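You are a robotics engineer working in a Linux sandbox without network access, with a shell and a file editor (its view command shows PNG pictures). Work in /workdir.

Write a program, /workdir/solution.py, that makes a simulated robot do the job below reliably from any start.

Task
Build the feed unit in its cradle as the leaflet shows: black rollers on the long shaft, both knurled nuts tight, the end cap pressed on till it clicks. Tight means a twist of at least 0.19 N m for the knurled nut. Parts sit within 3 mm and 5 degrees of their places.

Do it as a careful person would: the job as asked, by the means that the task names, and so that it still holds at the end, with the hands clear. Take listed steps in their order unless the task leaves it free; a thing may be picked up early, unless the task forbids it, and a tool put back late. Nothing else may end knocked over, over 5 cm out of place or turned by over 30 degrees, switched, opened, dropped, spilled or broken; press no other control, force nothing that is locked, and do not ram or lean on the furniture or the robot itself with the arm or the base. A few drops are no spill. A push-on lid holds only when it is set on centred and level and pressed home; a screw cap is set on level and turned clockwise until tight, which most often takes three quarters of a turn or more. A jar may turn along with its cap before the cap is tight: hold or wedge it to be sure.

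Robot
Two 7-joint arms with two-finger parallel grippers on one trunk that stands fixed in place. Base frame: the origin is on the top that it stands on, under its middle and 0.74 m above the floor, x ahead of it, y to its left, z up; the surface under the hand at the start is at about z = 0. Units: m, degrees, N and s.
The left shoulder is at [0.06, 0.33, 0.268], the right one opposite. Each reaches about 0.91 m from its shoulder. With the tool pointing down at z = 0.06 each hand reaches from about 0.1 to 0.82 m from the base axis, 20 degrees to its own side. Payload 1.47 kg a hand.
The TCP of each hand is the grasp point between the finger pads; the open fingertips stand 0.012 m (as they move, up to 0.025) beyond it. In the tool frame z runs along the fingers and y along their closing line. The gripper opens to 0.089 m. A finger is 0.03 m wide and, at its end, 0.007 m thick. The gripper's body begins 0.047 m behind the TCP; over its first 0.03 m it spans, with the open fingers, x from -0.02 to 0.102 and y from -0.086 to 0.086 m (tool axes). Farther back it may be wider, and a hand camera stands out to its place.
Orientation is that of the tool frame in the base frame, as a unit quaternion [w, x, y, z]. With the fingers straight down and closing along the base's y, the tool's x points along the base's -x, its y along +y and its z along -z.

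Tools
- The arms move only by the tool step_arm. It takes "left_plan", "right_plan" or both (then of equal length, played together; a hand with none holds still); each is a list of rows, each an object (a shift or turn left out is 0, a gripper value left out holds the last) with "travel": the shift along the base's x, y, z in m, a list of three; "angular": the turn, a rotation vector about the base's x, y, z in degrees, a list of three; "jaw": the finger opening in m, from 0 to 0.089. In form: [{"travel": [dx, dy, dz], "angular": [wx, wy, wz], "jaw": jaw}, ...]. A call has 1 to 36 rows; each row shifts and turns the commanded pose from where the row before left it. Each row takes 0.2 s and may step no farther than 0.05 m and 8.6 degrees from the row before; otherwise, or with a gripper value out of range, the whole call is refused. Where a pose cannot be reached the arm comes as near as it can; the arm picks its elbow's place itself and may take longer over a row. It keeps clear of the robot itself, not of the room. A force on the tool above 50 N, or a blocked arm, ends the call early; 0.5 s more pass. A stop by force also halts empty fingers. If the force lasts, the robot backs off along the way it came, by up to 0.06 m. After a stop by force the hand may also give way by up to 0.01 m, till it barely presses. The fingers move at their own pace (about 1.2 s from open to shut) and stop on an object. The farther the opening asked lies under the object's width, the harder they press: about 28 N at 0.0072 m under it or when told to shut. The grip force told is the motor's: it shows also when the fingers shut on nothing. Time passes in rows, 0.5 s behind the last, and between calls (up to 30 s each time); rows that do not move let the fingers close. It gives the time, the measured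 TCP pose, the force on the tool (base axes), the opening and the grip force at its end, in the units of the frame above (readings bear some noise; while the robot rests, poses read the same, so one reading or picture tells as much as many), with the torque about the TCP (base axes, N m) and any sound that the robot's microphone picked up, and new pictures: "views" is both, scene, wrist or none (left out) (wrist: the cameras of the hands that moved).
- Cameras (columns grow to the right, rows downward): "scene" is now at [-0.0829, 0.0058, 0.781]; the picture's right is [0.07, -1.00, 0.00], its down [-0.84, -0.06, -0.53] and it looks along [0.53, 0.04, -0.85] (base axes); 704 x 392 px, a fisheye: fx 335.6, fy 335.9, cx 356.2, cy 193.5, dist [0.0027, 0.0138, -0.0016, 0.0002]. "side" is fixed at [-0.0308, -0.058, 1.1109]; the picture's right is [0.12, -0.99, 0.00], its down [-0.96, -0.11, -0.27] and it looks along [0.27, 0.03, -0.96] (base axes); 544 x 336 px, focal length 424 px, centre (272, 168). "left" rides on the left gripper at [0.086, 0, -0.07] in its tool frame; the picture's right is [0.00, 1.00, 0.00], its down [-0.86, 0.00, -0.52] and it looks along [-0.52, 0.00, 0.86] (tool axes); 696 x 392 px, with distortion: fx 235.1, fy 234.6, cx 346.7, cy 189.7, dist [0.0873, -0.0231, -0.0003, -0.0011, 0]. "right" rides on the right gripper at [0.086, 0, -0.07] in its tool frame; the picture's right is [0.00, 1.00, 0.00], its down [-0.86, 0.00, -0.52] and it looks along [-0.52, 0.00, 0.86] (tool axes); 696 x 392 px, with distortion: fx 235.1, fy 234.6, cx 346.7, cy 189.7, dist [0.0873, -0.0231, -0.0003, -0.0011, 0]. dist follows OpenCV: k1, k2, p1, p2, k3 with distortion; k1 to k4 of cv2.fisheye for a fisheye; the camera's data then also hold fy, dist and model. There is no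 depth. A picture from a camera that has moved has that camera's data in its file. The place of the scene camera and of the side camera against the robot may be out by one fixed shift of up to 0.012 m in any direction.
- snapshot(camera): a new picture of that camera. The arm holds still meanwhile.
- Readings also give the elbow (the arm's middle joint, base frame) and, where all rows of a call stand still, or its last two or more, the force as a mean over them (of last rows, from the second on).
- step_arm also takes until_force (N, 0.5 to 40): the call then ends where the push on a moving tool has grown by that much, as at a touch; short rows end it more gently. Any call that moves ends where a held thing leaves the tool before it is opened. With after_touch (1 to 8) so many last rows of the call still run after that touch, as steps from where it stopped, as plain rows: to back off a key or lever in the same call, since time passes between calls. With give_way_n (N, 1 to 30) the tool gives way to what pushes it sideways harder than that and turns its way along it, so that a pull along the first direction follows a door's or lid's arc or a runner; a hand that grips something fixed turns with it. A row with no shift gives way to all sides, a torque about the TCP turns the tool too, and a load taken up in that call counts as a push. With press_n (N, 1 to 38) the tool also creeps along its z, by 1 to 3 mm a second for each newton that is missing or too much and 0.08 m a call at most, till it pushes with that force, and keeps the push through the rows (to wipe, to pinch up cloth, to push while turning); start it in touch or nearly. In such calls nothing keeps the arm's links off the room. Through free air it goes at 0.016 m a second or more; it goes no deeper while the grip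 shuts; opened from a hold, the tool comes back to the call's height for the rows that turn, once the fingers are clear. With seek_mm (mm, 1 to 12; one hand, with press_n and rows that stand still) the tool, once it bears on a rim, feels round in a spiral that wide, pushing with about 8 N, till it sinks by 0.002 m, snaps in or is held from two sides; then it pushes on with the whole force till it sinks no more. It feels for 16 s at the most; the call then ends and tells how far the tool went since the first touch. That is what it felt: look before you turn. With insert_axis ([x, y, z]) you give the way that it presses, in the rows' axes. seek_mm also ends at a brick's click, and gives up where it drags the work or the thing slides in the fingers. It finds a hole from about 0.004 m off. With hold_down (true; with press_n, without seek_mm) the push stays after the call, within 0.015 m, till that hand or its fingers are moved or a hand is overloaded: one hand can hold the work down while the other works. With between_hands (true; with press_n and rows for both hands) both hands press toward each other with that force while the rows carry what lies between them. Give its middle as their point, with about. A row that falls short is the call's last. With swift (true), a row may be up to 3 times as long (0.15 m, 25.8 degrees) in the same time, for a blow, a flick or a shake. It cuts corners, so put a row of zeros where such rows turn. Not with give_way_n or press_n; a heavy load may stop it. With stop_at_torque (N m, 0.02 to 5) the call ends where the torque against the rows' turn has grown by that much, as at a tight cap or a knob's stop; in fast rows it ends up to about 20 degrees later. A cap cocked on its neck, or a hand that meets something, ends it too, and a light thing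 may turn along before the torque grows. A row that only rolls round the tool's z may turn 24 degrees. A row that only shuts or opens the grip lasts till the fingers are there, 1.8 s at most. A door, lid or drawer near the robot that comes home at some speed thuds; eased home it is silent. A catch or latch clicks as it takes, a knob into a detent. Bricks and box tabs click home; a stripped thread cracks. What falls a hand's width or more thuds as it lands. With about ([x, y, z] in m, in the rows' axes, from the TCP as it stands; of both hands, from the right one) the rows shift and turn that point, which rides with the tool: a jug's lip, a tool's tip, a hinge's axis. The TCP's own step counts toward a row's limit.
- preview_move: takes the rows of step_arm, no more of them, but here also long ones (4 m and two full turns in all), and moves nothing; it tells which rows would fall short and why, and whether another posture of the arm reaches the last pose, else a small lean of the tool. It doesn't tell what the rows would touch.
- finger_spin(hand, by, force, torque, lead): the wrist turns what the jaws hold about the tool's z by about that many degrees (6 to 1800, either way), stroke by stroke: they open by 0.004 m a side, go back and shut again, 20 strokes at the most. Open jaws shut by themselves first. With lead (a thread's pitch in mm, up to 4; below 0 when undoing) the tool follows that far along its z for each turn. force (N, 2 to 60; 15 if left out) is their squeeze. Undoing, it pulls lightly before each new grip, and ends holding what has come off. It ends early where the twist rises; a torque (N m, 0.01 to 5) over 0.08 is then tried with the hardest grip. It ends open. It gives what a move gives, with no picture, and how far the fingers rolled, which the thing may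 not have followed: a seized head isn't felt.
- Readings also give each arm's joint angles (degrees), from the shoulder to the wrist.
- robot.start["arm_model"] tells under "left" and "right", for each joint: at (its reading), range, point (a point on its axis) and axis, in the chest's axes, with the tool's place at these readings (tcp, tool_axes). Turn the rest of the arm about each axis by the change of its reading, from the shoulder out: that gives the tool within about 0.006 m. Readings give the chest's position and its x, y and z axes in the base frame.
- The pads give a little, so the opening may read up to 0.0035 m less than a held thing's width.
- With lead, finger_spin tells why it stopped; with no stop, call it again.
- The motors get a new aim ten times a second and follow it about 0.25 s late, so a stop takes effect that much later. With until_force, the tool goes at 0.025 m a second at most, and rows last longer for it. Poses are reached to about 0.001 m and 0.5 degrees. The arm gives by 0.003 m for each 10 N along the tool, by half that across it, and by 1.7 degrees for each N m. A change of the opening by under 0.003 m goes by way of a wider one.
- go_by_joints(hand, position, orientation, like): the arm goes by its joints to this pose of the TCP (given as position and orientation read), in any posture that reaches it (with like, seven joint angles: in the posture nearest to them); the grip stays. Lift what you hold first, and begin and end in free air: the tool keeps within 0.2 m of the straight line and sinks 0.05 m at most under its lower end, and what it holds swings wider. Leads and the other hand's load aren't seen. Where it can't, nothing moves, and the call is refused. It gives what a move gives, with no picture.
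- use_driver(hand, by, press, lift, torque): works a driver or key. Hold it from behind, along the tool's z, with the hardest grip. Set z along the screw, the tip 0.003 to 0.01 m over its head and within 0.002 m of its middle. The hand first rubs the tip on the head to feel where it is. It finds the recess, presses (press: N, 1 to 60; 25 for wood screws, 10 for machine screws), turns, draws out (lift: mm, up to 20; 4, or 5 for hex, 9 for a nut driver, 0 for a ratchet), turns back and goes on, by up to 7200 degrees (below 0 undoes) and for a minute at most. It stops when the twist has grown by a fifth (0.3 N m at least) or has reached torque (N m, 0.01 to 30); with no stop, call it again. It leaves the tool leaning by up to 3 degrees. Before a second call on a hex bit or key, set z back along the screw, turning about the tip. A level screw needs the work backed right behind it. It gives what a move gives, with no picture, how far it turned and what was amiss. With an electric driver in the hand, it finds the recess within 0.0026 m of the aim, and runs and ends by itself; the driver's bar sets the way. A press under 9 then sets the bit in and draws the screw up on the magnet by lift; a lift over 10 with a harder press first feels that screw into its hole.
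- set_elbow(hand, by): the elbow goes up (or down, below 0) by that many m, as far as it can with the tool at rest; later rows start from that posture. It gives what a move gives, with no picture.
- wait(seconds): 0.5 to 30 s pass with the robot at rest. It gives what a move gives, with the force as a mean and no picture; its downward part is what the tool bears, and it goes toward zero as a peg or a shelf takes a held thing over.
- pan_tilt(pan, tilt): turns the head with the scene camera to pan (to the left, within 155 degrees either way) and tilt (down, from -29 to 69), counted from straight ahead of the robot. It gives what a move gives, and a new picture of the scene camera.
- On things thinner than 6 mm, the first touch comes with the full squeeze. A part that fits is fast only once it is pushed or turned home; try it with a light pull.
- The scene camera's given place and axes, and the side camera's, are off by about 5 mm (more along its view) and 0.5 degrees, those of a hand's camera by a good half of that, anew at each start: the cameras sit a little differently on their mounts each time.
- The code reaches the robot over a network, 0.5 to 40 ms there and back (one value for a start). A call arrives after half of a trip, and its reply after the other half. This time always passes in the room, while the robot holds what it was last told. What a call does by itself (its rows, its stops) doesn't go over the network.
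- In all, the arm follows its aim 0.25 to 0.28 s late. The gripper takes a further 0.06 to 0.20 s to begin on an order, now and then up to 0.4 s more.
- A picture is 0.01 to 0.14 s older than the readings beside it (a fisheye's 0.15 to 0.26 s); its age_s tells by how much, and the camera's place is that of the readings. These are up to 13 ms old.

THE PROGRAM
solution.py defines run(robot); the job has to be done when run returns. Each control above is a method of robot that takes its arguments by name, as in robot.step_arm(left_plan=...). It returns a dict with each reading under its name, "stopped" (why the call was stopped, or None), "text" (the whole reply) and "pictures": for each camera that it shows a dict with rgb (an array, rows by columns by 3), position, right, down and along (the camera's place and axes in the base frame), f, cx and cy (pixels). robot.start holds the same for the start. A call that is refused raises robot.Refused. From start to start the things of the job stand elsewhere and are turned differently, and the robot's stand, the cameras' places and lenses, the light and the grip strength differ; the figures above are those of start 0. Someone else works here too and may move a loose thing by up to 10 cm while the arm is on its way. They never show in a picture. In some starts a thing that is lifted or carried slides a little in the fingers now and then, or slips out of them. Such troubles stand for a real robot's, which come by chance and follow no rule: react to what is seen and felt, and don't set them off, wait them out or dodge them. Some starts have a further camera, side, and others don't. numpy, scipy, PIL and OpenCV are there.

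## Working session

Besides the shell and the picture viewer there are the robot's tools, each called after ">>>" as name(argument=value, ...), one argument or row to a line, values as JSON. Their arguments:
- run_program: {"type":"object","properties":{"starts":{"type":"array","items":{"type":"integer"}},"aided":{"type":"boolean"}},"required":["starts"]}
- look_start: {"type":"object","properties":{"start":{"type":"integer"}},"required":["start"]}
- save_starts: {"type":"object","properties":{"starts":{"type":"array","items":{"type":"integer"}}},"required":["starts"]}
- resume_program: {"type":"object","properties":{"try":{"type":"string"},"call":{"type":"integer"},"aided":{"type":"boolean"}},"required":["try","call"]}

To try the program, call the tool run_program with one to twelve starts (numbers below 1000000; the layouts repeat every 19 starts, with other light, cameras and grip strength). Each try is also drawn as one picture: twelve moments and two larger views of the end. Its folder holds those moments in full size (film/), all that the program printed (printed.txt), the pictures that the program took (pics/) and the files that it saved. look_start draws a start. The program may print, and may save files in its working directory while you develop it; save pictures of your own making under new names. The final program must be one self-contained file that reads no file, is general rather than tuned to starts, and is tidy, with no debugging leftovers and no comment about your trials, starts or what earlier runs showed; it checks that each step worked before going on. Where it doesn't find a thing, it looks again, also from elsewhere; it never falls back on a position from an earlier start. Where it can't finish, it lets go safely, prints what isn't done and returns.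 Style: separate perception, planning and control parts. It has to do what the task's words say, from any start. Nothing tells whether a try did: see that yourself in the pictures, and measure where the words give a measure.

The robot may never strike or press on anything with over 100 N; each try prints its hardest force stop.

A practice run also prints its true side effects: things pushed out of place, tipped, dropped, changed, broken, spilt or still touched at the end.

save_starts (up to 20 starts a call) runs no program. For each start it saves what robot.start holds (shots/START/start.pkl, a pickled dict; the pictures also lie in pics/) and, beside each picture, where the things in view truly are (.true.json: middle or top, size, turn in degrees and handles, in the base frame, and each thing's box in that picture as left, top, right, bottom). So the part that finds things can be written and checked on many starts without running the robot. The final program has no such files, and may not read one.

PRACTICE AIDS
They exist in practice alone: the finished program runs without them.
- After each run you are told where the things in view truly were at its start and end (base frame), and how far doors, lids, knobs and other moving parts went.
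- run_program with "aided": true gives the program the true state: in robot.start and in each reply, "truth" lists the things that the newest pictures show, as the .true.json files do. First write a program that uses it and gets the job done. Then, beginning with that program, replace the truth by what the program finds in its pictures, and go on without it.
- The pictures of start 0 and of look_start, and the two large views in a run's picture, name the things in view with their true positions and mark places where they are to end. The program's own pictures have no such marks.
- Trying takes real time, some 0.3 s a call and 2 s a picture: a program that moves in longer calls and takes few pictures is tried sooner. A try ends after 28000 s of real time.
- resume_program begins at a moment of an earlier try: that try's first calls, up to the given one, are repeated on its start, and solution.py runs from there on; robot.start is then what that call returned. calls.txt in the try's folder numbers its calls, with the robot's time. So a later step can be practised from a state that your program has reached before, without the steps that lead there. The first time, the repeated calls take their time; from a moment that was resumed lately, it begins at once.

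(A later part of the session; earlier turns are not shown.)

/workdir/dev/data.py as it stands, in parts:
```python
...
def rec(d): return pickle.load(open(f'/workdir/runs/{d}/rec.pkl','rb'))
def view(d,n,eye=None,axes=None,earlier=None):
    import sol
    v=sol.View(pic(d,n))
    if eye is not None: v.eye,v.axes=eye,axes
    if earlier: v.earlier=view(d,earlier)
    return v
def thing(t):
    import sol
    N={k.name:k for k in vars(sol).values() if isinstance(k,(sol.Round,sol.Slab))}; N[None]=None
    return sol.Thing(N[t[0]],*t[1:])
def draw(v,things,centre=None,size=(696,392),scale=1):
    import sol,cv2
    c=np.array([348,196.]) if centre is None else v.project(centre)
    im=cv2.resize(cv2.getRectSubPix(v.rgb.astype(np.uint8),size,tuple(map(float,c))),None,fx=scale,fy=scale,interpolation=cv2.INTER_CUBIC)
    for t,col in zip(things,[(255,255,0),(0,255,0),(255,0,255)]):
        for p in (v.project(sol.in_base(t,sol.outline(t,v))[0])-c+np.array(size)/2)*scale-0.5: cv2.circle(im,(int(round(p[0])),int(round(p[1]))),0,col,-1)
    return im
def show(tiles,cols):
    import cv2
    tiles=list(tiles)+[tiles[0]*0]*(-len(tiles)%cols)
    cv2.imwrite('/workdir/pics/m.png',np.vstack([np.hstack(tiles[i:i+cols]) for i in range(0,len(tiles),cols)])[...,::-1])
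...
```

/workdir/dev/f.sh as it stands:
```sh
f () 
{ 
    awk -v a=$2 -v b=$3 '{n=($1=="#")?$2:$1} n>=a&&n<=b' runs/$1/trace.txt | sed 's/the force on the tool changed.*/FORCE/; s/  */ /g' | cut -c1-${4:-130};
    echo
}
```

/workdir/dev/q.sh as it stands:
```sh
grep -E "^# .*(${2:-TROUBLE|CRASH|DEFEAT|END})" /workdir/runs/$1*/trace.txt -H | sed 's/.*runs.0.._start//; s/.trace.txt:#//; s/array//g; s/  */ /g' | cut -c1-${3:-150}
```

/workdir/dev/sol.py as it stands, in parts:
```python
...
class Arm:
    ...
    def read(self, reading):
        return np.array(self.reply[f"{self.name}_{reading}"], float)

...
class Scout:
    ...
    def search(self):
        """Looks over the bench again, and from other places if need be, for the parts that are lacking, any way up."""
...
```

```bash
cd /workdir; sh dev/q.sh 026_start79 "EXAM|TUMB|TAKE|SEEN" 200 | awk '$2>670' | head -40;  sh dev/q.sh 026_start91 "EXAM|TUMB|TAKE|TROUB" 200 | awk '$2>230' | head -80
```

```text
79 671 SEEN sees_in_unit white roller [ 0.3 -0.7 0. ] 0.30 true [ -0.1 -0.3 0. 180. ]
79 671 TAKE 13 top plate right fit cost 0.4 [ 399. -496. 0.] lean 0 tilt 0 0 roll 199 269 t 1065.7
79 680 SEEN take top plate [-0.1 0.3 0. ] 0.66 true [-0.3 0.3 0. 0. ]
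79 691 SEEN sees_in_unit top plate [-0.7 0.3 0. ] 0.15 true [ 62.9 -82.8 -91. 169. ]
79 695 SEEN sees_in_unit top plate [-0.5 0. 0. ] 0.16 true [ 62.9 -82.8 -91. 169. ]
79 757 EXAM end cap [ 515. -125. 7.] 0.58 -> [ 515. -125. 5.] lean 2 score 0.50 true None
79 777 EXAM top plate [ 385. -408. 5.] 0.50 -> [ 385. -408. 9.] lean 10 score 0.44 true [ -0.1 0.3 -0.2 169. ]
79 777 TAKE 13 end cap right aside cost 1.5 [ 515. -125. 0.] lean 0 tilt 0 0 roll 305 305 t 1227.3
79 782 SEEN take end cap [ 0.2 -0.6 0. ] 0.58 true None
79 836 TAKE 13 end cap left aside cost 1.7 [ 517. -125. 0.] lean 0 tilt 8 8 roll 30 29 t 1311.3
79 841 SEEN take end cap [-2.6 0.8 0. ] 0.46 true None
79 898 TUMB belt pulley [(([ 86., -584., 8.]), 0.31), (([ 349., -451., 18.]), 0.14), (([ 360., -382., 37.]), 0.14), (([ 366., -350., 23.]), 0.13)]
79 917 EXAM belt pulley [ 86. -584. 8.] 0.31 -> [ 87. -583. 7.] lean 0 score 0.53 true None
79 917 TAKE 13 end cap right aside cost 1.7 [ 517. -126. 0.] lean 0 tilt 8 8 roll 312 265 t 1461.9
79 922 SEEN take end cap [ 1.8 -0.8 0. ] 0.56 true None
79 977 TAKE 13 end cap right aside cost 1.7 [ 518. -125. 0.] lean 0 tilt 8 8 roll 317 317 t 1546.3
79 984 SEEN take end cap [-0.2 -0.8 0. ] 0.50 true None
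79 1046 TAKE 13 end cap left aside cost 1.7 [ 518. -125. 0.] lean 1 tilt 8 8 roll 29 69 t 1663.3
79 1052 SEEN take end cap [-1.8 0.5 0. ] 0.43 true None
79 1107 TAKE 13 end cap right aside cost 1.7 [ 519. -124. 0.] lean 1 tilt -10 -10 roll 299 245 t 1752.1
79 1112 SEEN take end cap [ 2.2 -1.6 0. ] 0.63 true None
79 1172 TAKE 13 end cap right aside cost 1.6 [ 519. -124. 0.] lean 1 tilt 8 8 roll 312 225 t 1857.0
79 1179 SEEN take end cap [-1.6 -0.3 0. ] 0.52 true None
79 1232 TAKE 13 end cap right aside cost 1.8 [ 519. -124. 0.] lean 1 tilt 0 0 roll 297 277 t 1957.2
79 1239 SEEN take end cap [-0.2 -1.5 0. ] 0.59 true None
91 240 EXAM short shaft [153. 85. 13.] 0.44 -> [154. 84. 6.] lean 90 score 0.36 true [-0.2 0.3 -1.2 90. ]
91 240 TAKE 0 lower frame right fit cost 1.1 [413. 154. 0.] lean 0 tilt 8 8 roll 198 220 t 368.7
91 260 TROUBLE the lower frame slipped out of the fingers
91 338 EXAM belt pulley [ 393. -226. 7.] 0.62 -> [ 393. -226. 7.] lean 1 score 0.47 true None
91 353 EXAM flanged bush [382. 31. 9.] 0.37 -> [382. 31. 9.] lean 4 score 0.38 true [-0.6 0.3 0.1 0. ]
91 353 TUMB lower frame [(([341., -38., 23.]), 0.21), (([ 317., -121., 36.]), 0.11), (([-93., 125., 22.]), 0.1), (([479., -34., 39.]), 0.09)]
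91 366 EXAM lower frame [341. -38. 23.] 0.21 -> [340. -44. 26.] lean 101 score 0.49 true [ -1.3 0.1 0.4 101. ]
91 366 TUMB spacer sleeve [(([ 370., -115., 16.]), 0.2), (([ 330., -298., 27.]), 0.18), (([354., -52., 24.]), 0.18), (([ 328., -356., 25.]), 0.17)]
91 382 EXAM spacer sleeve [ 370. -115. 16.] 0.20 -> [ 363. -110. 14.] lean 115 score 0.12 true [-9.4 14.1 -8.4 0. ]
91 401 EXAM spacer sleeve [ 330. -298. 27.] 0.18 -> [ 334. -299. 28.] lean 140 score 0.13 true [-20.9 43.7 -22.2 0. ]
91 416 EXAM spacer sleeve [354. -52. 24.] 0.18 -> [351. -50. 9.] lean 35 score 0.18 true [ 1.9 -2. -2.6 0. ]
91 435 EXAM spacer sleeve [ 328. -356. 25.] 0.17 -> [ 333. -358. 29.] lean 145 score 0.12 true [-19.8 102.7 -22.5 0. ]
91 488 TUMB spacer sleeve [(([483., 132., 6.]), 0.26), (([392., 343., 7.]), 0.22), (([ 400., -111., 28.]), 0.2), (([ 398., -102., 22.]), 0.19)]
91 503 EXAM spacer sleeve [483. 132. 6.] 0.26 -> [482. 133. 10.] lean 96 score 0.16 true [-129.2 -185.1 -3.6 0. ]
91 525 EXAM spacer sleeve [392. 343. 7.] 0.22 -> [392. 340. 10.] lean 5 score 0.10 true [ -39.3 -391.7 -4.1 0. ]
91 542 EXAM spacer sleeve [ 400. -111. 28.] 0.20 -> [ 407. -106. 19.] lean 113 score 0.17 true [-53.3 10.1 -13.3 0. ]
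91 557 EXAM spacer sleeve [ 398. -102. 22.] 0.19 -> [ 407. -106. 19.] lean 63 score 0.16 true [-53.2 9.6 -12.6 0. ]
91 557 TAKE 0 lower frame right aside cost 1.6 [335. -42. 29.] lean 101 tilt 32 -58 roll 128 127 t 974.4
91 572 TROUBLE the lower frame slipped out of the fingers
91 618 TUMB lower frame [(([340., -44., 25.]), 0.27), (([ 376., -310., 24.]), 0.17), (([309., -94., 39.]), 0.12), (([ 419., -275., 19.]), 0.11)]
91 630 EXAM lower frame [340. -44. 25.] 0.27 -> [340. -44. 26.] lean 101 score 0.48 true [ -0.9 0.2 -0.7 101. ]
91 630 TUMB spacer sleeve [(([ 346., -105., 58.]), 0.24), (([407., -11., 27.]), 0.19), (([ 329., -297., 25.]), 0.19), (([407., -25., 19.]), 0.18)]
91 645 EXAM spacer sleeve [ 346. -105. 58.] 0.24 -> [342. -97. 52.] lean 102 score 0.12 true [ 12.4 1.3 -45.7 0. ]
91 660 EXAM spacer sleeve [407. -11. 27.] 0.19 -> [408. -22. 19.] lean 117 score 0.18 true [-54.8 -30. -12.7 0. ]
91 677 EXAM spacer sleeve [ 329. -297. 25.] 0.19 -> [ 335. -289. 26.] lean 136 score 0.15 true [-21.7 33.8 -20.2 0. ]
91 692 EXAM spacer sleeve [407. -25. 19.] 0.18 -> [417. -22. 19.] lean 116 score 0.16 true [-63.5 -29.7 -12.8 0. ]
91 745 TUMB spacer sleeve [(([483., 131., 7.]), 0.25), (([392., 342., 9.]), 0.24), (([354., -51., 5.]), 0.23), (([ 398., -104., 22.]), 0.2)]
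91 761 EXAM spacer sleeve [483. 131. 7.] 0.25 -> [483. 131. 8.] lean 87 score 0.18 true [-130.4 -183.1 -1.6 0. ]
91 776 EXAM spacer sleeve [392. 342. 9.] 0.24 -> [392. 340. 10.] lean 172 score 0.11 true [ -39.2 -391.9 -3.8 0. ]
91 793 EXAM spacer sleeve [354. -51. 5.] 0.23 -> [354. -52. 6.] lean 176 score 0.20 true [-0.6 -0.1 -0.4 0. ]
91 793 TAKE 0 lower frame left aside cost 1.7 [334. -42. 29.] lean 101 tilt 32 -58 roll 219 208 t 1424.5
91 815 TROUBLE the lower frame slipped out of the fingers
91 872 EXAM knurled nut [405. -93. 7.] 0.54 -> [406. -93. 7.] lean 2 score 0.37 true None
91 872 TUMB lower frame [(([357., -49., 21.]), 0.28), (([ 376., -310., 24.]), 0.16), (([ 398., -277., 13.]), 0.13), (([232., -95., 40.]), 0.11)]
91 887 EXAM lower frame [357. -49. 21.] 0.28 -> [357. -49. 23.] lean 101 score 0.47 true [ -1. 0.3 0.2 101. ]
91 887 TUMB spacer sleeve [(([ 386., -117., 12.]), 0.21), (([387., 0., 46.]), 0.19), (([ 329., -298., 25.]), 0.19), (([ 396., -118., 19.]), 0.19)]
91 902 EXAM spacer sleeve [ 386. -117. 12.] 0.21 -> [ 375. -116. 14.] lean 76 score 0.16 true [-15.7 17.6 -8. 0. ]
91 917 EXAM spacer sleeve [387. 0. 46.] 0.19 -> [378. 3. 58.] lean 65 score 0.14 true [-10.3 -57.8 -52.4 0. ]
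91 936 EXAM spacer sleeve [ 329. -298. 25.] 0.19 -> [ 334. -298. 28.] lean 43 score 0.13 true [-21.3 42.8 -22.3 0. ]
91 951 EXAM spacer sleeve [ 396. -118. 19.] 0.19 -> [ 386. -115. 20.] lean 110 score 0.12 true [-26.7 17.4 -13.5 0. ]
91 1005 TUMB spacer sleeve [(([483., 131., 7.]), 0.25), (([400., -94., 22.]), 0.24), (([392., 342., 8.]), 0.23), (([387., 5., 46.]), 0.2)]
91 1020 EXAM spacer sleeve [483. 131. 7.] 0.25 -> [482. 133. 8.] lean 96 score 0.17 true [-114.5 -188.2 -2.3 0. ]
91 1037 EXAM spacer sleeve [400. -94. 22.] 0.24 -> [403. -97. 19.] lean 141 score 0.16 true [-44. -1. -13.4 0. ]
91 1061 EXAM spacer sleeve [392. 342. 8.] 0.23 -> [392. 340. 10.] lean 174 score 0.11 true [ -24.4 -394.7 -3.9 0. ]
91 1078 EXAM spacer sleeve [387. 5. 46.] 0.20 -> [387. 5. 44.] lean 89 score 0.15 true [-18.9 -60.1 -38.1 0. ]
91 1078 TAKE 0 flanged bush right aside cost 1.7 [382. 31. 0.] lean 0 tilt 0 0 roll 201 207 t 1967.4
91 1094 TAKE 0 knurled nut right aside cost 1.8 [412. -25. 0.] lean 0 tilt 8 8 roll 50 46 t 2019.5
91 1110 TAKE 0 knurled nut right aside cost 1.5 [406. -93. 0.] lean 0 tilt 0 0 roll 46 42 t 2076.2
91 1129 TAKE 0 lower frame right aside cost 2.5 [351. -48. 26.] lean 101 tilt 24 -58 roll 134 144 t 2131.4
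91 1146 TROUBLE the lower frame slipped out of the fingers
91 1192 TUMB lower frame [(([374., -48., 24.]), 0.36), (([ 376., -311., 24.]), 0.16), (([ 375., -357., 20.]), 0.1), (([483., -38., 26.]), 0.09)]
91 1204 EXAM lower frame [374. -48. 24.] 0.36 -> [374. -48. 23.] lean 98 score 0.45 true [-0.8 0.5 -0. 98. ]
91 1204 TUMB spacer sleeve [(([ 421., -113., 14.]), 0.22), (([ 401., -111., 22.]), 0.21), (([431., 205., 19.]), 0.19), (([ 330., -297., 27.]), 0.19)]
91 1219 EXAM spacer sleeve [ 421. -113. 14.] 0.22 -> [ 417. -111. 11.] lean 106 score 0.13 true [-36. 9.7 -4.8 0. ]
91 1234 EXAM spacer sleeve [ 401. -111. 22.] 0.21 -> [ 403. -109. 13.] lean 106 score 0.15 true [-22.1 8.4 -6.8 0. ]
91 1249 EXAM spacer sleeve [431. 205. 19.] 0.19 -> [428. 208. 19.] lean 61 score 0.17 true [ -41.8 -265.7 -12.6 0. ]
91 1266 EXAM spacer sleeve [ 330. -297. 27.] 0.19 -> [ 332. -289. 25.] lean 140 score 0.17 true [-19.4 34.4 -19. 0. ]
91 1320 TUMB spacer sleeve [(([483., 131., 7.]), 0.25), (([393., 342., 6.]), 0.24), (([484., -13., 24.]), 0.19), (([178., -95., 30.]), 0.18)]
91 1336 EXAM spacer sleeve [483. 131. 7.] 0.25 -> [484. 131. 8.] lean 93 score 0.18 true [ -97.9 -189.3 -1.7 0. ]
91 1351 EXAM spacer sleeve [393. 342. 6.] 0.24 -> [392. 340. 10.] lean 8 score 0.11 true [ -6.2 -398. -3.7 0. ]
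91 1368 EXAM spacer sleeve [484. -13. 24.] 0.19 -> [485. -9. 17.] lean 93 score 0.11 true [-99.4 -48.9 -10.8 0. ]
91 1385 EXAM spacer sleeve [178. -95. 30.] 0.18 -> [179. -97. 25.] lean 121 score 0.15 true [-17.1 62.8 -19. 0. ]
91 1385 TAKE 0 lower frame right aside cost 12.9 [369. -47. 24.] lean 98 tilt 0 -58 roll 142 147 t 2611.4
91 1424 EXAM lower frame [371. -55. 29.] 0.45 -> [395. -57. 14.] lean 20 score 0.49 true [-0.2 -0.4 -1. 20. ]
91 1424 TROUBLE no hand can take it where it is
```

```bash
cd /workdir; bash -c '. dev/f.sh; f 026_start79 777 795; f 026_start91 557 573; f 026_start91 800 816; f 026_start91 1135 1147; f 026_start91 1390 1412'; cd dev; python - <<'E'
from data import *
from sol import *
d='026_start79'
r=[r for r in rec(d) if r['who']=='tumb'][0]
for t in r['things']: 
    if t[0] in (None,'bush block','shaft holder','cradle'): print(t[0],t[1]*1000,thing(t).yaw)
r0=[r for r in rec(d) if r['who']=='exam']
for r1 in r0: print(r1['n'],[(t[0],np.round(t[1]*1000)) for t in r1['things'] if t[0] in ('bush block','shaft holder')])
V=[view(d,*v) for v in r['views']]
show([draw(v,[]) for v in V[:4]],2)
E
```

```text
777 snapshot {'camera': 'right'}
# 777 EXAM top plate [ 385. -408. 5.] 0.50 -> [ 385. -408. 9.] lean 10 score 0.44 true [ -0.1 0.3 -0.2 169. ]
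# 777 TAKE 13 end cap right aside cost 1.5 [ 515. -125. 0.] lean 0 tilt 0 0 roll 305 305 t 1227.3
779 1235.3 step r 10 [ 506.5 -120.5 150.1] [0.2, -0.7, -0.3] 0.0235 
780 1239.8 step r 3 {'until_force': 6} [ 506.3 -119.5 50.5] [0.5, -0.4, -1.4] 0.0235 
782 snapshot {'camera': 'right'}
# 782 SEEN take end cap [ 0.2 -0.6 0. ] 0.58 true None
783 1241.7 step r 1 [ 508.3 -121.3 50.7] [0.7, 0.7, 0.0] 0.0235 
784 1243.1 step r 1 {'until_force': 6} [ 508. -120.9 28.4] [0.6, -0.2, 1.2] 0.0235 
785 1243.9 step r 1 [ 507.3 -120.3 27.1] [0.3, -0.4, 0.1] 0.0235 
786 1245.2 step r 1 [ 507.3 -120.2 27.2] [0.3, -0.6, 0.3] 0.0158 
788 1247.5 step r 8 [413.6 -82.1 52.5] [0.2, -0.3, -0.2] 0.0158 
789 1248.6 step r 1 {'until_force': 6} [413.9 -82.3 48.4] [-0.3, -0.2, 0.1] 0.0158 FORCE
790 1249.6 step r 1 {'until_force': 6} [414. -82.1 48.4] [-0.1, -0.3, 0.3] 0.0158 FORCE
# 790 TROUBLE the right hand did not get to [ 0.41 -0.08 0.04] (stopped in row 1 (right hand): FORCE
792 1251.8 step r 8 [ 508.3 -119.7 64.1] [0.4, 0.3, -0.6] 0.0158 
793 1253.6 step r 1 {'until_force': 6} [ 507. -120.1 34.3] [0.1, -0.1, 0.6] 0.0158 
794 1256.0 step r 9 {'until_force': 2.8} [ 508.5 -120.3 27.3] [0.5, -0.1, 0.7] 0.0158 FORCE
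795 1257.0 step r 1 [ 507.6 -119.7 27.1] [0.1, -0.1, 0.3] 0.0241 
# 795 SEARCH []

557 snapshot {'camera': 'right'}
# 557 EXAM spacer sleeve [ 398. -102. 22.] 0.19 -> [ 407. -106. 19.] lean 63 score 0.16 true [-53.2 9.6 -12.6 0. ]
# 557 TAKE 0 lower frame right aside cost 1.6 [335. -42. 29.] lean 101 tilt 32 -58 roll 128 127 t 974.4
559 984.8 step r 26 [ 363. -113.8 212.2] [-0.3, 0.3, -0.9] 0.0883 
561 snapshot {'camera': 'right'}
563 987.4 step r 5 [ 366.5 -112.8 150.2] [-0.5, -0.2, -0.3] 0.0206 
564 990.1 step r 2 {'until_force': 6} [ 365.4 -112.7 93.6] [0.2, 0.5, -1.4] 0.0206 
566 snapshot {'camera': 'right'}
# 566 SEEN take lower frame [ 1.2 -0.3 0. ] 0.37 true [ -2.9 0.6 -2. 101. ]
567 991.9 step r 1 [ 367.6 -115.2 93.9] [0.0, 0.2, -0.8] 0.0206 
568 994.2 step r 1 {'until_force': 6} [ 366.6 -116.3 45.9] [0.1, -0.7, 1.2] 0.0206 
569 994.9 step r 1 [ 367.8 -114.6 48.3] [0.5, -0.2, -0.4] 0.0206 
570 996.2 step r 1 [ 367.7 -114.5 48.2] [0.2, 0.3, 0.6] 0.0112 
572 999.4 step r 18 [ 368.6 -112.8 72.6] [0.4, 0.7, 0.9] 0.0 the held thing left the tool; the commanded pose is now the 
# 572 TROUBLE the lower frame slipped out of the fingers
# 572 SEARCH ['lower frame', 'spacer sleeve']

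800 1446.5 step l 3 [ 358.7 -115.7 212.3] [1.8, 0.2, -0.5] 0.0891 
801 1447.7 set_ l 0 {'hand': 'left', 'by': 0.017796016254180078} [ 359.2 -115.4 212.3] [-0.5, 0.2, 0.9] 0.0891 
803 snapshot {'camera': 'left'}
805 1450.2 step l 5 [ 368.3 -112.9 152.4] [0.4, -0.3, 0.0] 0.0301 
806 1450.9 step l 1 [ 368.4 -112.7 152.5] [0.2, -0.1, 0.2] 0.0202 
807 1453.8 step l 2 {'until_force': 6} [ 368.7 -115.8 92.9] [-0.4, -0.4, -0.1] 0.0202 
809 snapshot {'camera': 'left'}
# 809 SEEN take lower frame [2. 0.2 0. ] 0.37 true [ -2.3 1.1 -2.8 101. ]
810 1455.6 step l 1 [ 367.3 -115.6 94.3] [0.6, 0.6, 0.1] 0.0202 
811 1458.0 step l 1 {'until_force': 6} [ 366.6 -114.5 45.7] [0.0, -1.3, 0.0] 0.0194 
812 1458.8 step l 1 [ 367. -114.3 47.3] [0.2, -0.1, -0.2] 0.02 
813 1460.1 step l 1 [ 367.1 -114.3 47.3] [-0.1, -0.1, 0.2] 0.0114 
815 1463.5 step l 18 [ 356.2 -102.7 81.9] [-0.4, -0.6, 0.9] 0.0002 the held thing left the tool; the commanded pose is now the 
# 815 TROUBLE the lower frame slipped out of the fingers
# 815 SEARCH ['lower frame']

1135 2139.3 step r 5 [ 385.5 -118.7 154.5] [0.1, -0.3, 0.7] 0.0197 
1136 2142.5 step r 2 {'until_force': 6} [ 383.5 -117.8 85.5] [-0.3, 0.1, 0.2] 0.0197 
1138 snapshot {'camera': 'right'}
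# 1138 SEEN take lower frame [ 2.2 -2.8 0. ] 0.39 true [ -2.2 1.1 -2. 101. ]
1139 2144.3 step r 1 [ 384.1 -121.1 86.8] [0.6, 0.1, 0.4] 0.0197 
1140 2146.6 step r 1 {'until_force': 6} [ 385.1 -118.9 40.1] [-0.8, 0.1, -0.8] 0.0197 
1141 2147.3 step r 1 [ 384.4 -121. 42.5] [-0.7, -1.1, -0.2] 0.0197 
1142 2148.0 step r 1 [ 385.3 -121. 43.5] [-0.5, 0.6, 0.1] 0.0197 
1143 2148.7 step r 1 [ 385.4 -120.8 41.4] [0.5, -0.2, 1.1] 0.0197 
1144 2150.0 step r 1 [ 384.9 -120.6 41.8] [-0.9, 1.7, 1.4] 0.0116 
1146 2151.7 step r 13 [370.3 -95.8 82.4] [-0.3, 1.2, 0.4] 0.0 the held thing left the tool; the commanded pose is now the 
# 1146 TROUBLE the lower frame slipped out of the fingers
# 1146 SEARCH ['lower frame', 'spacer sleeve']

1391 2649.9 step r 5 [ 412.6 -110.1 152.2] [0.3, 0.5, 0.5] 0.0274 
1392 2650.6 step r 1 [ 412.6 -110.1 152.1] [0.2, 0.2, 0.0] 0.0204 
1393 2654.7 step r 2 {'until_force': 6} [ 411.9 -111.3 63.9] [-0.5, -0.4, 0.4] 0.0204 
1395 snapshot {'camera': 'right'}
# 1395 SEEN take lower frame [-0.6 -0.3 0. ] 0.45 true [-1.5 0.6 -0.1 98. ]
1396 2657.4 step r 1 {'until_force': 6} [ 413.4 -113.8 34.2] [-0.5, 0.0, 0.1] 0.0204 
1397 2658.1 step r 1 [ 413.2 -112.8 34.3] [0.0, 0.0, 0.0] 0.0204 
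1398 2658.8 step r 1 [ 412. -112. 35.2] [1.0, -0.5, 0.6] 0.0204 
1399 2660.2 step r 1 [ 412. -112. 35.1] [0.3, 0.5, -0.3] 0.0121 
1401 2662.8 step r 10 [ 383.5 -117. 87. ] [-1.4, 0.0, -3.6] 0.0121 
1402 2664.2 step r 1 {'until_force': 6} [ 386. -115.1 74.8] [0.2, -0.2, -2.9] 0.0118 FORCE
1403 2664.9 step r 1 {'until_force': 6} [ 387.2 -114.3 73.6] [1.4, -0.4, 1.1] 0.0119 
1404 2665.7 step r 1 [ 386.5 -114. 73. ] [2.5, -1.2, 8.1] 0.0119 
1405 2666.4 step r 1 [ 386.1 -113.9 72.9] [5.3, -1.3, 9.6] 0.0119 
1406 2667.1 step r 1 [ 384.1 -114. 72.8] [4.4, -0.3, 11.8] 0.0119 
1407 2668.1 step r 11 {'until_force': 2.8} [ 383.5 -114.6 72.5] [-0.6, -0.2, -1.8] 0.0115 FORCE
1408 2669.2 step r 1 [ 384.6 -114.5 72.4] [0.6, -0.5, -0.2] 0.0205 
1410 2676.3 step r 32 [ 85. -677.3 346.9] [0.5, 0.4, 0.2] 0.0888 
1411 2677.9 set_ r 0 {'hand': 'right', 'by': 0.12609420983424238} [ 85.4 -677.1 347.2] [-0.4, 0.3, 0.2] 0.0888 

None [ 522.14 -341.26    0.  ] -0.006294887694807016
bush block [ 276.54 -140.1     0.  ] -0.39197720653709983
shaft holder [ 734.81 -371.25    0.  ] 89.43591902562018
cradle [ 322.14 -325.24    0.  ] 89.9937051123052
244 [('bush block', array([ 277., -140.,    0.])), ('shaft holder', array([392., -50.,   0.]))]
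506 [('bush block', array([ 276., -140.,    0.])), ('shaft holder', array([ 735., -371.,    0.]))]
538 [('bush block', array([ 276., -140.,    0.])), ('shaft holder', array([ 735., -371.,    0.]))]
757 [('bush block', array([ 277., -140.,    0.])), ('shaft holder', array([ 735., -371.,    0.]))]
777 [('bush block', array([ 277., -140.,    0.])), ('shaft holder', array([ 735., -371.,    0.]))]
917 [('bush block', array([ 277., -140.,    0.])), ('shaft holder', array([ 735., -371.,    0.]))]
```

View /workdir/pics/m.png

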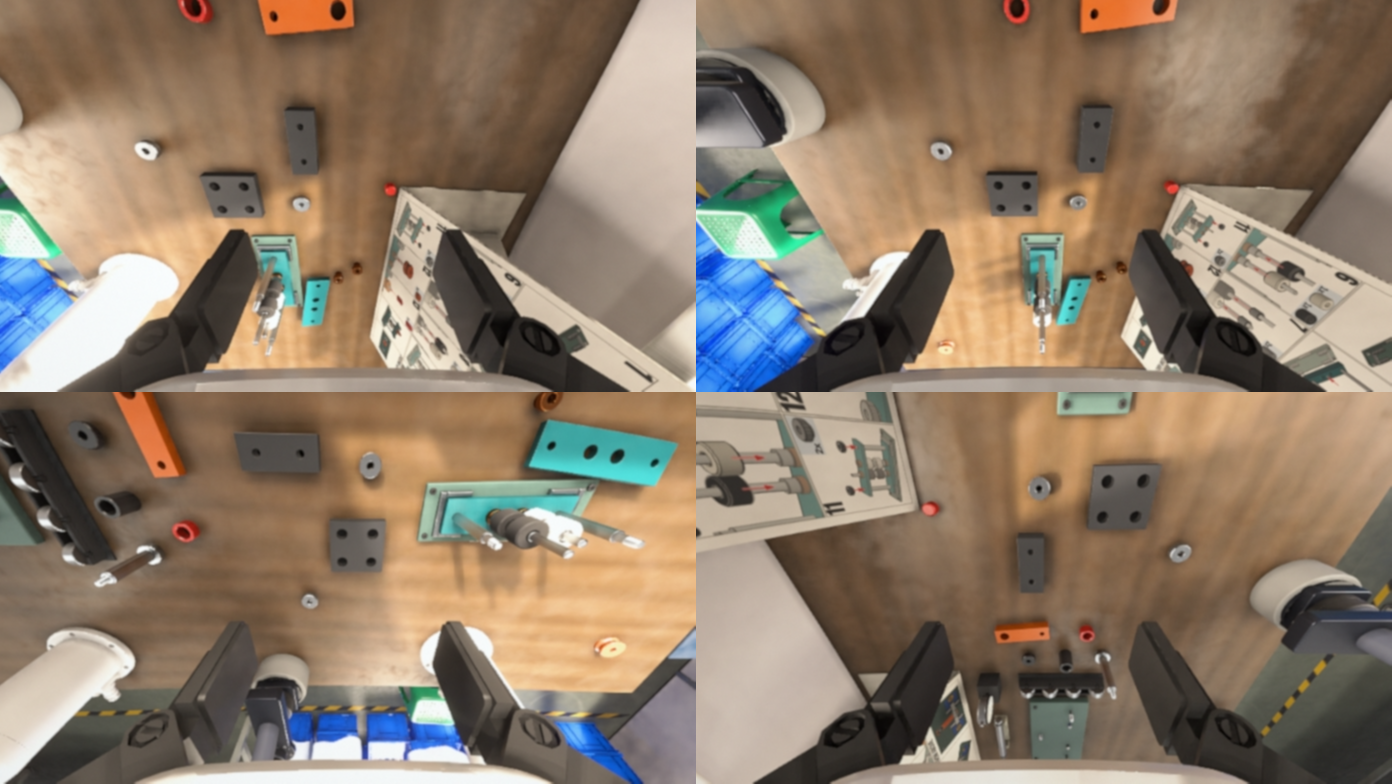

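```bash
cd /workdir; bash -c '. dev/f.sh; f 026_start74 810 850 170'; cat dev/ed.py; cat dev/t_plan.py; cat dev/t_slip.py
```

```text
810 1308.3 step r 1 [321.8 35.1 156.9] [-0.4, 0.2, 1.0] 0.0169 
# 810 TAKE 17 knurled nut right fit cost 0.5 [221. 54. 0.] lean 0 tilt 0 0 roll 223 227 t 1308.3
812 1312.4 step r 17 [221.4 55.6 150.2] [-0.5, 0.0, 0.9] 0.0345 
813 1316.9 step r 3 {'until_force': 6} [220.3 52.7 50.1] [0.2, 0.2, 0.6] 0.0345 
815 snapshot {'camera': 'right'}
# 815 SEEN take knurled nut [-0.6 -0.4 0. ] 0.54 true None
816 1319.3 step r 1 {'until_force': 6} [221.1 53.4 28.3] [0.2, 0.2, -0.3] 0.0345 
817 1320.5 step r 1 [221.2 53.4 28.5] [-1.2, 0.3, 0.5] 0.0259 
819 1324.2 step r 16 [322.3 -87.6 174.2] [0.1, 0.6, 0.2] 0.0259 
821 snapshot {'camera': 'right'}
# 821 SEEN fit knurled nut [-1.1 -1. 0. ] 0.54 true None
822 1326.7 step r 1 {'until_force': 6} [321.7 -84.8 150.8] [0.8, -0.3, 0.0] 0.0259 
823 1327.4 step r 1 [321.2 -86.2 149.6] [1.1, -0.7, -0.3] 0.0259 
824 1328.1 step r 1 [321.9 -86.9 148.6] [0.0, -0.1, -0.8] 0.0259 
825 1328.8 step r 1 [321.6 -86.5 148.9] [0.5, -0.1, -0.3] 0.0259 
826 1329.5 step r 1 [321.1 -85.4 148.7] [0.0, 0.5, 0.1] 0.0259 
827 1330.3 step r 1 [321.2 -85.7 148.5] [-0.5, -0.6, -1.5] 0.0259 
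828 1331.0 step r 1 [321.3 -85.7 148.5] [0.4, 0.0, -0.7] 0.0259 
829 1333.1 step r 14 {'until_force': 2.8} [321.8 -85.8 142.7] [-0.4, 0.3, 0.0] 0.0254 FORCE
# 829 DOWN [ 0.14 0.14 114.2 ] True
830 1354.8 fing r 0 {'hand': 'right', 'by': 1080, 'lead': 1.25, 'torque': 0.28} [322.2 -88.4 141.8] [-0.2, -0.6, 0.3] 0.0002 the grip shut on nothing thud 250.0
831 1355.5 step r 1 [323. -88.6 157.6] [-0.7, -0.8, 0.1] 0.0002 
832 1356.8 step r 1 [323. -88.6 157.6] [0.3, -0.1, -0.4] 0.0179 
833 1360.7 step r 17 {'until_force': 6} [323. -88. 138.9] [0.7, 0.7, -0.6] 0.0179 
# 833 DOWN [323. -88. 138.9] False
834 1361.5 step r 1 [321.5 -88.1 157.8] [-1.0, -0.4, 0.1] 0.0179 
# 834 TROUBLE it has come off its post
836 1363.0 step r 5 [323.1 -85.6 189.4] [-0.2, 0.1, -0.4] 0.0636 
838 snapshot {'camera': 'right'}
# 838 SEEN sees_in_unit knurled nut [1.1 1.4 0. ] 0.09 true None
840 1366.1 step r 8 [321.6 -84.5 190.9] [-0.2, 0.2, 0.8] 0.0891 
842 snapshot {'camera': 'right'}
# 842 SEEN sees_in_unit knurled nut [1.6 0.6 0. ] 0.08 true None
844 1372.7 step r 25 [320.6 -85.4 189.2] [-0.1, 0.0, -0.6] 0.0891 
846 snapshot {'camera': 'right'}
# 846 SEEN sees_in_unit knurled nut [-1.4 0.9 0. ] 0.07 true None
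# 846 SEARCH ['knurled nut']
848 1380.9 step r 33 [ 455.2 -326. 249.2] [-0.8, 0.1, 0.5] 0.0891 
850 snapshot {'camera': 'right'}

def sub(f,*pairs):
    f='/workdir/dev/src/'+f+'.py'; s=open(f).read()
    for a,b in pairs:
        assert a in s,a
        s=s.replace(a,b)
    open(f,'w').write(s)
def cut(f,a,b,new):
    f='/workdir/dev/src/'+f+'.py'; s=open(f).read(); i=s.index(a); j=s.index(b,i) if b else len(s)
    open(f,'w').write(s[:i]+new+s[j:])
from sol import *
from data import *
import time,sys,types
N={k.name:k for k in [*SMALL_PARTS,FRAME,PLATE,CRADLE,HOLDER,BLOCK]}; N[None]=None
def world(s):
    T=[Thing(N[n],p,a,sc) for n,p,a,sc in pickle.load(open(f'world{s}.pkl','rb'))]
    cr=[t for t in T if t.kind is CRADLE][0]
    T=[t for t in T if (t.kind is not HOLDER or apart(t.place,cr.place+[.07,.275,0])<.01) and t.place[1]-cr.place[1]<.39]
    H=[t for t in T if t.kind is HOLDER][0]
    T+=[Thing(LONG_SHAFT,H.place+[0,0.024,0.005]),Thing(SHORT_SHAFT,H.place+[0,-0.024,0.005])]
    if cr.axes[1,0]<0: cr.axes=turn_z(180)@cr.axes
    return T,cr
def mkarms(): return [types.SimpleNamespace(name=n,shoulder=np.array([.06,y,.268]),parked=n=='R',roll=180,failed_poses=[]) for n,y in (('R',-.33),('L',.33))]
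tilt=lambda p: round(np.degrees(np.arcsin(np.clip(-p.axes[2,0],-1,1))))
def show(p): return f'{p.thing.kind.name[:3]}:{p.arm.name}{p.cost:.1f}'+(f'({tilt(p.start)}>{tilt(p.goal)} x{in_tool(p.thing,p.start).middle[0]*1000:.0f})' if tilt(p.start) or tilt(p.goal) or not p.fits or p.thing.kind is FRAME else '')
if __name__=='__main__':
  for s in map(int,sys.argv[1:]):
    T,cr=world(s); arms=mkarms(); loose=[t for t in T if t.kind in {st.kind for st in STEPS}]; out=[]; t0=time.time()
    unit_=[Thing(st.kind,cr.point(st.along,0,st.seat),cr.axes) for st in STEPS]
    def use(p):
        for a in arms: a.parked=a is not p.arm
        p.arm.roll=roll_of(p.goal,p.arm.shoulder); T.remove(p.thing); loose.remove(p.thing)
    def aside(t,obst):
        P=Planner(t,obst,cr,arms).plans_to_set_aside()
        if not P: out.append(f'NOASIDE {t.kind.name}'); return
        p=min(P,key=lambda p:p.cost); use(p); n=from_tool(in_tool(t,p.start),p.goal); n=Thing(t.kind,at_height(n.middle,0),n.axes if isinstance(t.kind,Slab) else np.eye(3)); T.append(n); loose.append(n); out.append('['+show(p)+f']')
    for i,st in enumerate(STEPS):
        if i<2:
            for t in list(loose):
                if t.kind in SMALL_PARTS:
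                    pl=Planner(t,[o for o in T if o not in loose]+unit_[:max(k for k,x in enumerate(STEPS) if x.kind is t.kind)],cr,arms)
                    if not pl.is_handy(): aside(t,T)
        P=[p for t in loose if t.kind is st.kind for p in Planner(t,T,cr,arms).plans_to_fit(st)]
        if not P:
            for t in [t for t in loose if t.kind is st.kind][:1]: aside(t,T)
            P=[p for t in loose if t.kind is st.kind for p in Planner(t,T,cr,arms).plans_to_fit(st)]
        if not P: out.append('NOPLAN '+st.kind.name+str(sum(t.kind is st.kind for t in loose)))
        else:
            p=min(P,key=lambda p:p.cost); use(p)
            if p.cost>1.6 or tilt(p.start) or i==0: out.append(show(p))
        T.append(unit_[i])
    print(s,'t%.0f'%(time.time()-t0),' '.join(out),flush=True)
import glob,re,sys
tot=0
for f in sorted(glob.glob('/workdir/runs/0*/trace.txt')):
    L=open(f).read().split('\n'); takes=0; out=[]; lastdrop=-9
    for i,l in enumerate(L):
        if ' TAKE ' in l: takes+=1; ti=i
        if ' DROP ' in l: lastdrop=i
        if 'TROUBLE' in l and 'slipped out' in l and i-lastdrop>4:
            prev=[x for x in L[ti:i] if not x.startswith('#') and ' step ' in x]
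            P=lambda x:[float(v) for v in re.search(r'\[([-\d. ]+)\] \[',x).group(1).split()]
            out.append((takes,l.split('the ')[1].split(' slipped')[0],P(prev[-2]),P(prev[-1]),round(float(prev[-1].split()[1])-float(prev[-2].split()[1]),1)))
    tot+=takes
    if out: print(f.split('/')[3],takes,*out,sep='\n   ')
print(tot)
```

```bash
cd /workdir; grep -c "come off" runs/*/trace.txt | grep -v ":0"; grep -l "shut on nothing" runs/*/trace.txt; python - <<'E'
import glob,re
import numpy as np
out=[]
for f in sorted(glob.glob('/workdir/runs/02*/trace.txt')):
    L=[l for l in open(f).read().split('\n')]
    for i,l in enumerate(L):
        if ' fing ' in l and ' fing ' not in L[i-1]:
            j=i; r=[]
            while ' fing ' in L[j]: r.append(L[j].split()[-1]); j+=1
            d=[x for x in L[i-4:i] if 'DOWN' in x]
            P=re.search(r'\[([-\d. ]+)\] \[',l).group(1)
            out.append((f.split('/')[3],l.split()[3],re.sub(' +',' ',d[-1].split('DOWN')[1]) if d else '',P,r))
print(len(out))
for o in out[-44:]: print(*o)
E
python dev/t_slip.py | tail -42
```

```text
runs/024_start67/trace.txt:1
runs/026_start74/trace.txt:1
runs/024_start67/trace.txt
runs/026_start74/trace.txt
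49
021_start41 r  [ -0.2 0.5 112.6] True  321.3 -384.4  137.7 ['1000.0', '900.0', '285.0']
021_start42 l  [ -0.4 0. 112.3] True 322.1  34.8 135.4 ['1080.0', '990.0', '136.0']
021_start42 l  [ -0.6 -0.1 112.8] True 321.7 -84.3 138.2 ['940.0', '900.0', '370.0']
021_start47 r  [ 1.1 -0.2 114.4] True  322.5 -164.5  138.7 ['1080.0', '1010.0', '659.0', '419.0', '238.0']
021_start47 r  [ 0.1 0.7 112.8] True  321.7 -284.8  136.8 ['1080.0', '910.0', '183.0']
021_start51 l  [ -0.2 -0. 112.4] True 321.9  35.7 137.1 ['1080.0', '980.0', '109.0']
021_start51 l  [ -0.4 0.6 112.4] True 321.6 -85.4 137.1 ['1000.0', '930.0', '233.0']
021_start52 l  [ -0.1 0.1 112.5] True 322.1  35.2 137.9 ['1080.0', '920.0', '183.0']
021_start52 l  [ -1. 0.3 112.3] True 321.6 -84.7 135.5 ['1080.0', '910.0', '183.0']
021_start56 r  [ 0.3 0.4 114.2] True 323.1 -64.2 138.6 ['940.0', '920.0', '363.0']
021_start56 r  [ -0.6 -0.6 112. ] True  321.8 -185.4  135.4 ['1070.0', '900.0', '208.0']
024_start57 r  [ 0.01 0.04 112.5 ] True 322.2  35.  136.8 ['1080.0', '910.0', '183.0']
024_start57 r  [ 0.24 0.1 114.31] True 321.4 -85.  138.9 ['970.0', '900.0', '363.0']
024_start63 l  [ -0.07 -0.06 112.6 ] True 322.2 -64.7 138.  ['1080.0', '970.0', '134.0']
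024_start63 l  [ 0.3 0.61 112.3 ] True  321.4 -184.5  137.9 ['1060.0', '900.0', '208.0']
024_start65 l  [ -0.1 0.18 112.3 ] True 322.3  35.7 135.5 ['1080.0', '990.0', '110.0']
024_start65 l  [ -0.09 0.21 112.6 ] True 322.1 -85.  137.1 ['1060.0', '900.0', '209.0']
024_start66 r  [ -0.2 -0.33 112.6 ] True  322.8 -165.4  137.4 ['1010.0', '900.0', '259.0']
024_start66 r  [ -0.62 -0.02 112.7 ] True  321.5 -285.3  136.6 ['1030.0', '900.0', '249.0']
024_start67 l  [ 0.66 -0.31 114.3 ] True 322.2  35.5 138.8 ['1080.0', '920.0', '600.0', '21.0']
024_start67 l  [ 0.11 0.27 112.9 ] True 319.5 -81.7 141.4 ['130.0']
024_start67 r  [ -0.3 0.2 112.3] True 322.  -85.5 136.4 ['1080.0', '1000.0', '137.0']
024_start69 l  [ -0.16 0.77 112.4 ] True 271.9 -15.1 136.9 ['1080.0', '990.0', '110.0']
024_start69 l  [ 0.05 -0.36 112.4 ] True  271.7 -135.8  135.9 ['950.0', '930.0', '311.0']
024_start72 r  [ 0.21 0.34 112.6 ] True 271.8 -15.1 136.7 ['1080.0', '1040.0', '155.0']
024_start72 r  [ 0.09 0.2 114.1 ] True  271.6 -135.6  139.4 ['970.0', '900.0', '363.0']
024_start73 r  [ -0.54 0.22 112.31] True 321.5  35.3 137.6 ['1080.0', '930.0', '133.0']
024_start73 r  [ -0.64 -0.16 114. ] True 321.5 -85.8 139.6 ['1060.0', '900.0', '599.0', '1.0']
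026_start58 r  [ 0.93 0.09 112.7 ] True 322.5  34.7 135.7 ['1000.0', '900.0', '285.0']
026_start59 l  [ -0.22 0.37 112.4 ] True 322.   35.7 136.3 ['1080.0', '920.0', '243.0']
026_start59 l  [ 0.15 -0.17 112.3 ] True 321.9 -85.  136.4 ['1010.0', '930.0', '234.0']
026_start61 r  [ -0.72 -0.29 112.5 ] True 322.1  34.5 135.2 ['1080.0', '1000.0', '289.0', '570.0', '28.0']
026_start61 r  [ 0.02 0.76 112.3 ] True 321.9 -85.3 134.9 ['1080.0', '1000.0', '85.0']
026_start70 l  [ -0.69 0.14 113.9 ] True 322.6  34.4 137.6 ['1080.0', '920.0', '387.0']
026_start70 l  [ -0.85 0.49 112.31] True 321.8 -84.9 136.5 ['1080.0', '1030.0', '85.0']
026_start74 r  [ -0.02 0.39 112.2 ] True 321.3  34.7 135.4 ['1000.0', '890.0', '310.0']
026_start74 r  [ 0.14 0.14 114.2 ] True 322.2 -88.4 141.8 ['250.0']
026_start74 l  [ 0.14 0.5 112.3 ] True 321.4 -85.1 136.6 ['1030.0', '900.0', '559.0', '476.0']
026_start81 r  [ -0.19 -0.11 112.4 ] True  321.5 -265.   137.1 ['1080.0', '960.0', '134.0']
026_start81 r  [ -0.99 -0. 112.1 ] True  320.9 -385.3  136.4 ['1030.0', '900.0', '233.0']
026_start82 r  [ -0.07 0.46 112.3 ] True 322.  -64.7 137.2 ['1020.0', '930.0', '207.0']
026_start82 r  [ -0.49 -0.4 112.5 ] True  322.  -184.   139.2 ['1080.0', '950.0', '134.0']
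026_start94 r  [ -0.1 -0.21 112.5 ] True 322.1 -64.8 136.9 ['1080.0', '990.0', '109.0']
026_start94 r  [ 0.13 0.6 112.6 ] True  322.2 -185.2  135.9 ['1010.0', '900.0', '258.0']
   28
   (19, 'white roller', [422.0, 67.0, 27.1], [392.3, 36.8, 134.8], 2.2)
   (22, 'flanged bush', [128.9, 5.6, 35.3], [214.9, -6.5, 97.5], 2.7)
024_start62
   14
   (13, 'short shaft', [344.4, -353.0, 172.1], [362.4, -366.5, 205.8], 3.5)
   (14, 'short shaft', [262.7, -380.6, 32.9], [327.1, -355.8, 162.6], 3.3)
024_start64
   35
   (23, 'top plate', [222.7, -332.9, 29.5], [283.4, -244.5, 145.1], 3.1)
   (26, 'flanged bush', [383.3, -297.1, 35.7], [367.8, -245.2, 136.4], 2.1)
   (28, 'flanged bush', [322.0, -110.2, 127.1], [360.6, -64.2, 179.3], 2.0)
024_start73
   28
   (21, 'knurled nut', [417.7, 106.2, 28.1], [358.3, 61.4, 158.8], 2.6)
025_start58
   8
   (3, 'knurled nut', [98.2, 149.4, 29.9], [120.6, 107.1, 90.0], 1.9)
025_start70
   9
   (2, 'spacer sleeve', [125.9, -173.1, 31.0], [211.2, -196.1, 57.0], 2.5)
025_start71
   6
   (1, 'knurled nut', [210.3, 286.1, 31.4], [272.6, 231.4, 59.0], 2.1)
026_start58
   26
   (1, 'white roller', [276.8, -303.6, 28.2], [326.5, -244.0, 53.3], 2.0)
026_start61
   28
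   (23, 'flanged bush', [481.1, 255.0, 35.5], [405.7, 112.0, 83.4], 3.0)
026_start71
   14
   (6, 'flanged bush', [144.5, 75.8, 35.7], [323.2, -7.2, 88.8], 3.9)
026_start74
   30
   (13, 'spacer sleeve', [232.6, -19.3, 26.7], [274.6, -15.6, 178.1], 2.5)
026_start91
   16
   (10, 'lower frame', [367.7, -114.5, 48.2], [368.6, -112.8, 72.6], 3.2)
   (11, 'lower frame', [367.1, -114.3, 47.3], [356.2, -102.7, 81.9], 3.4)
   (15, 'lower frame', [384.9, -120.6, 41.8], [370.3, -95.8, 82.4], 1.7)
1418
```

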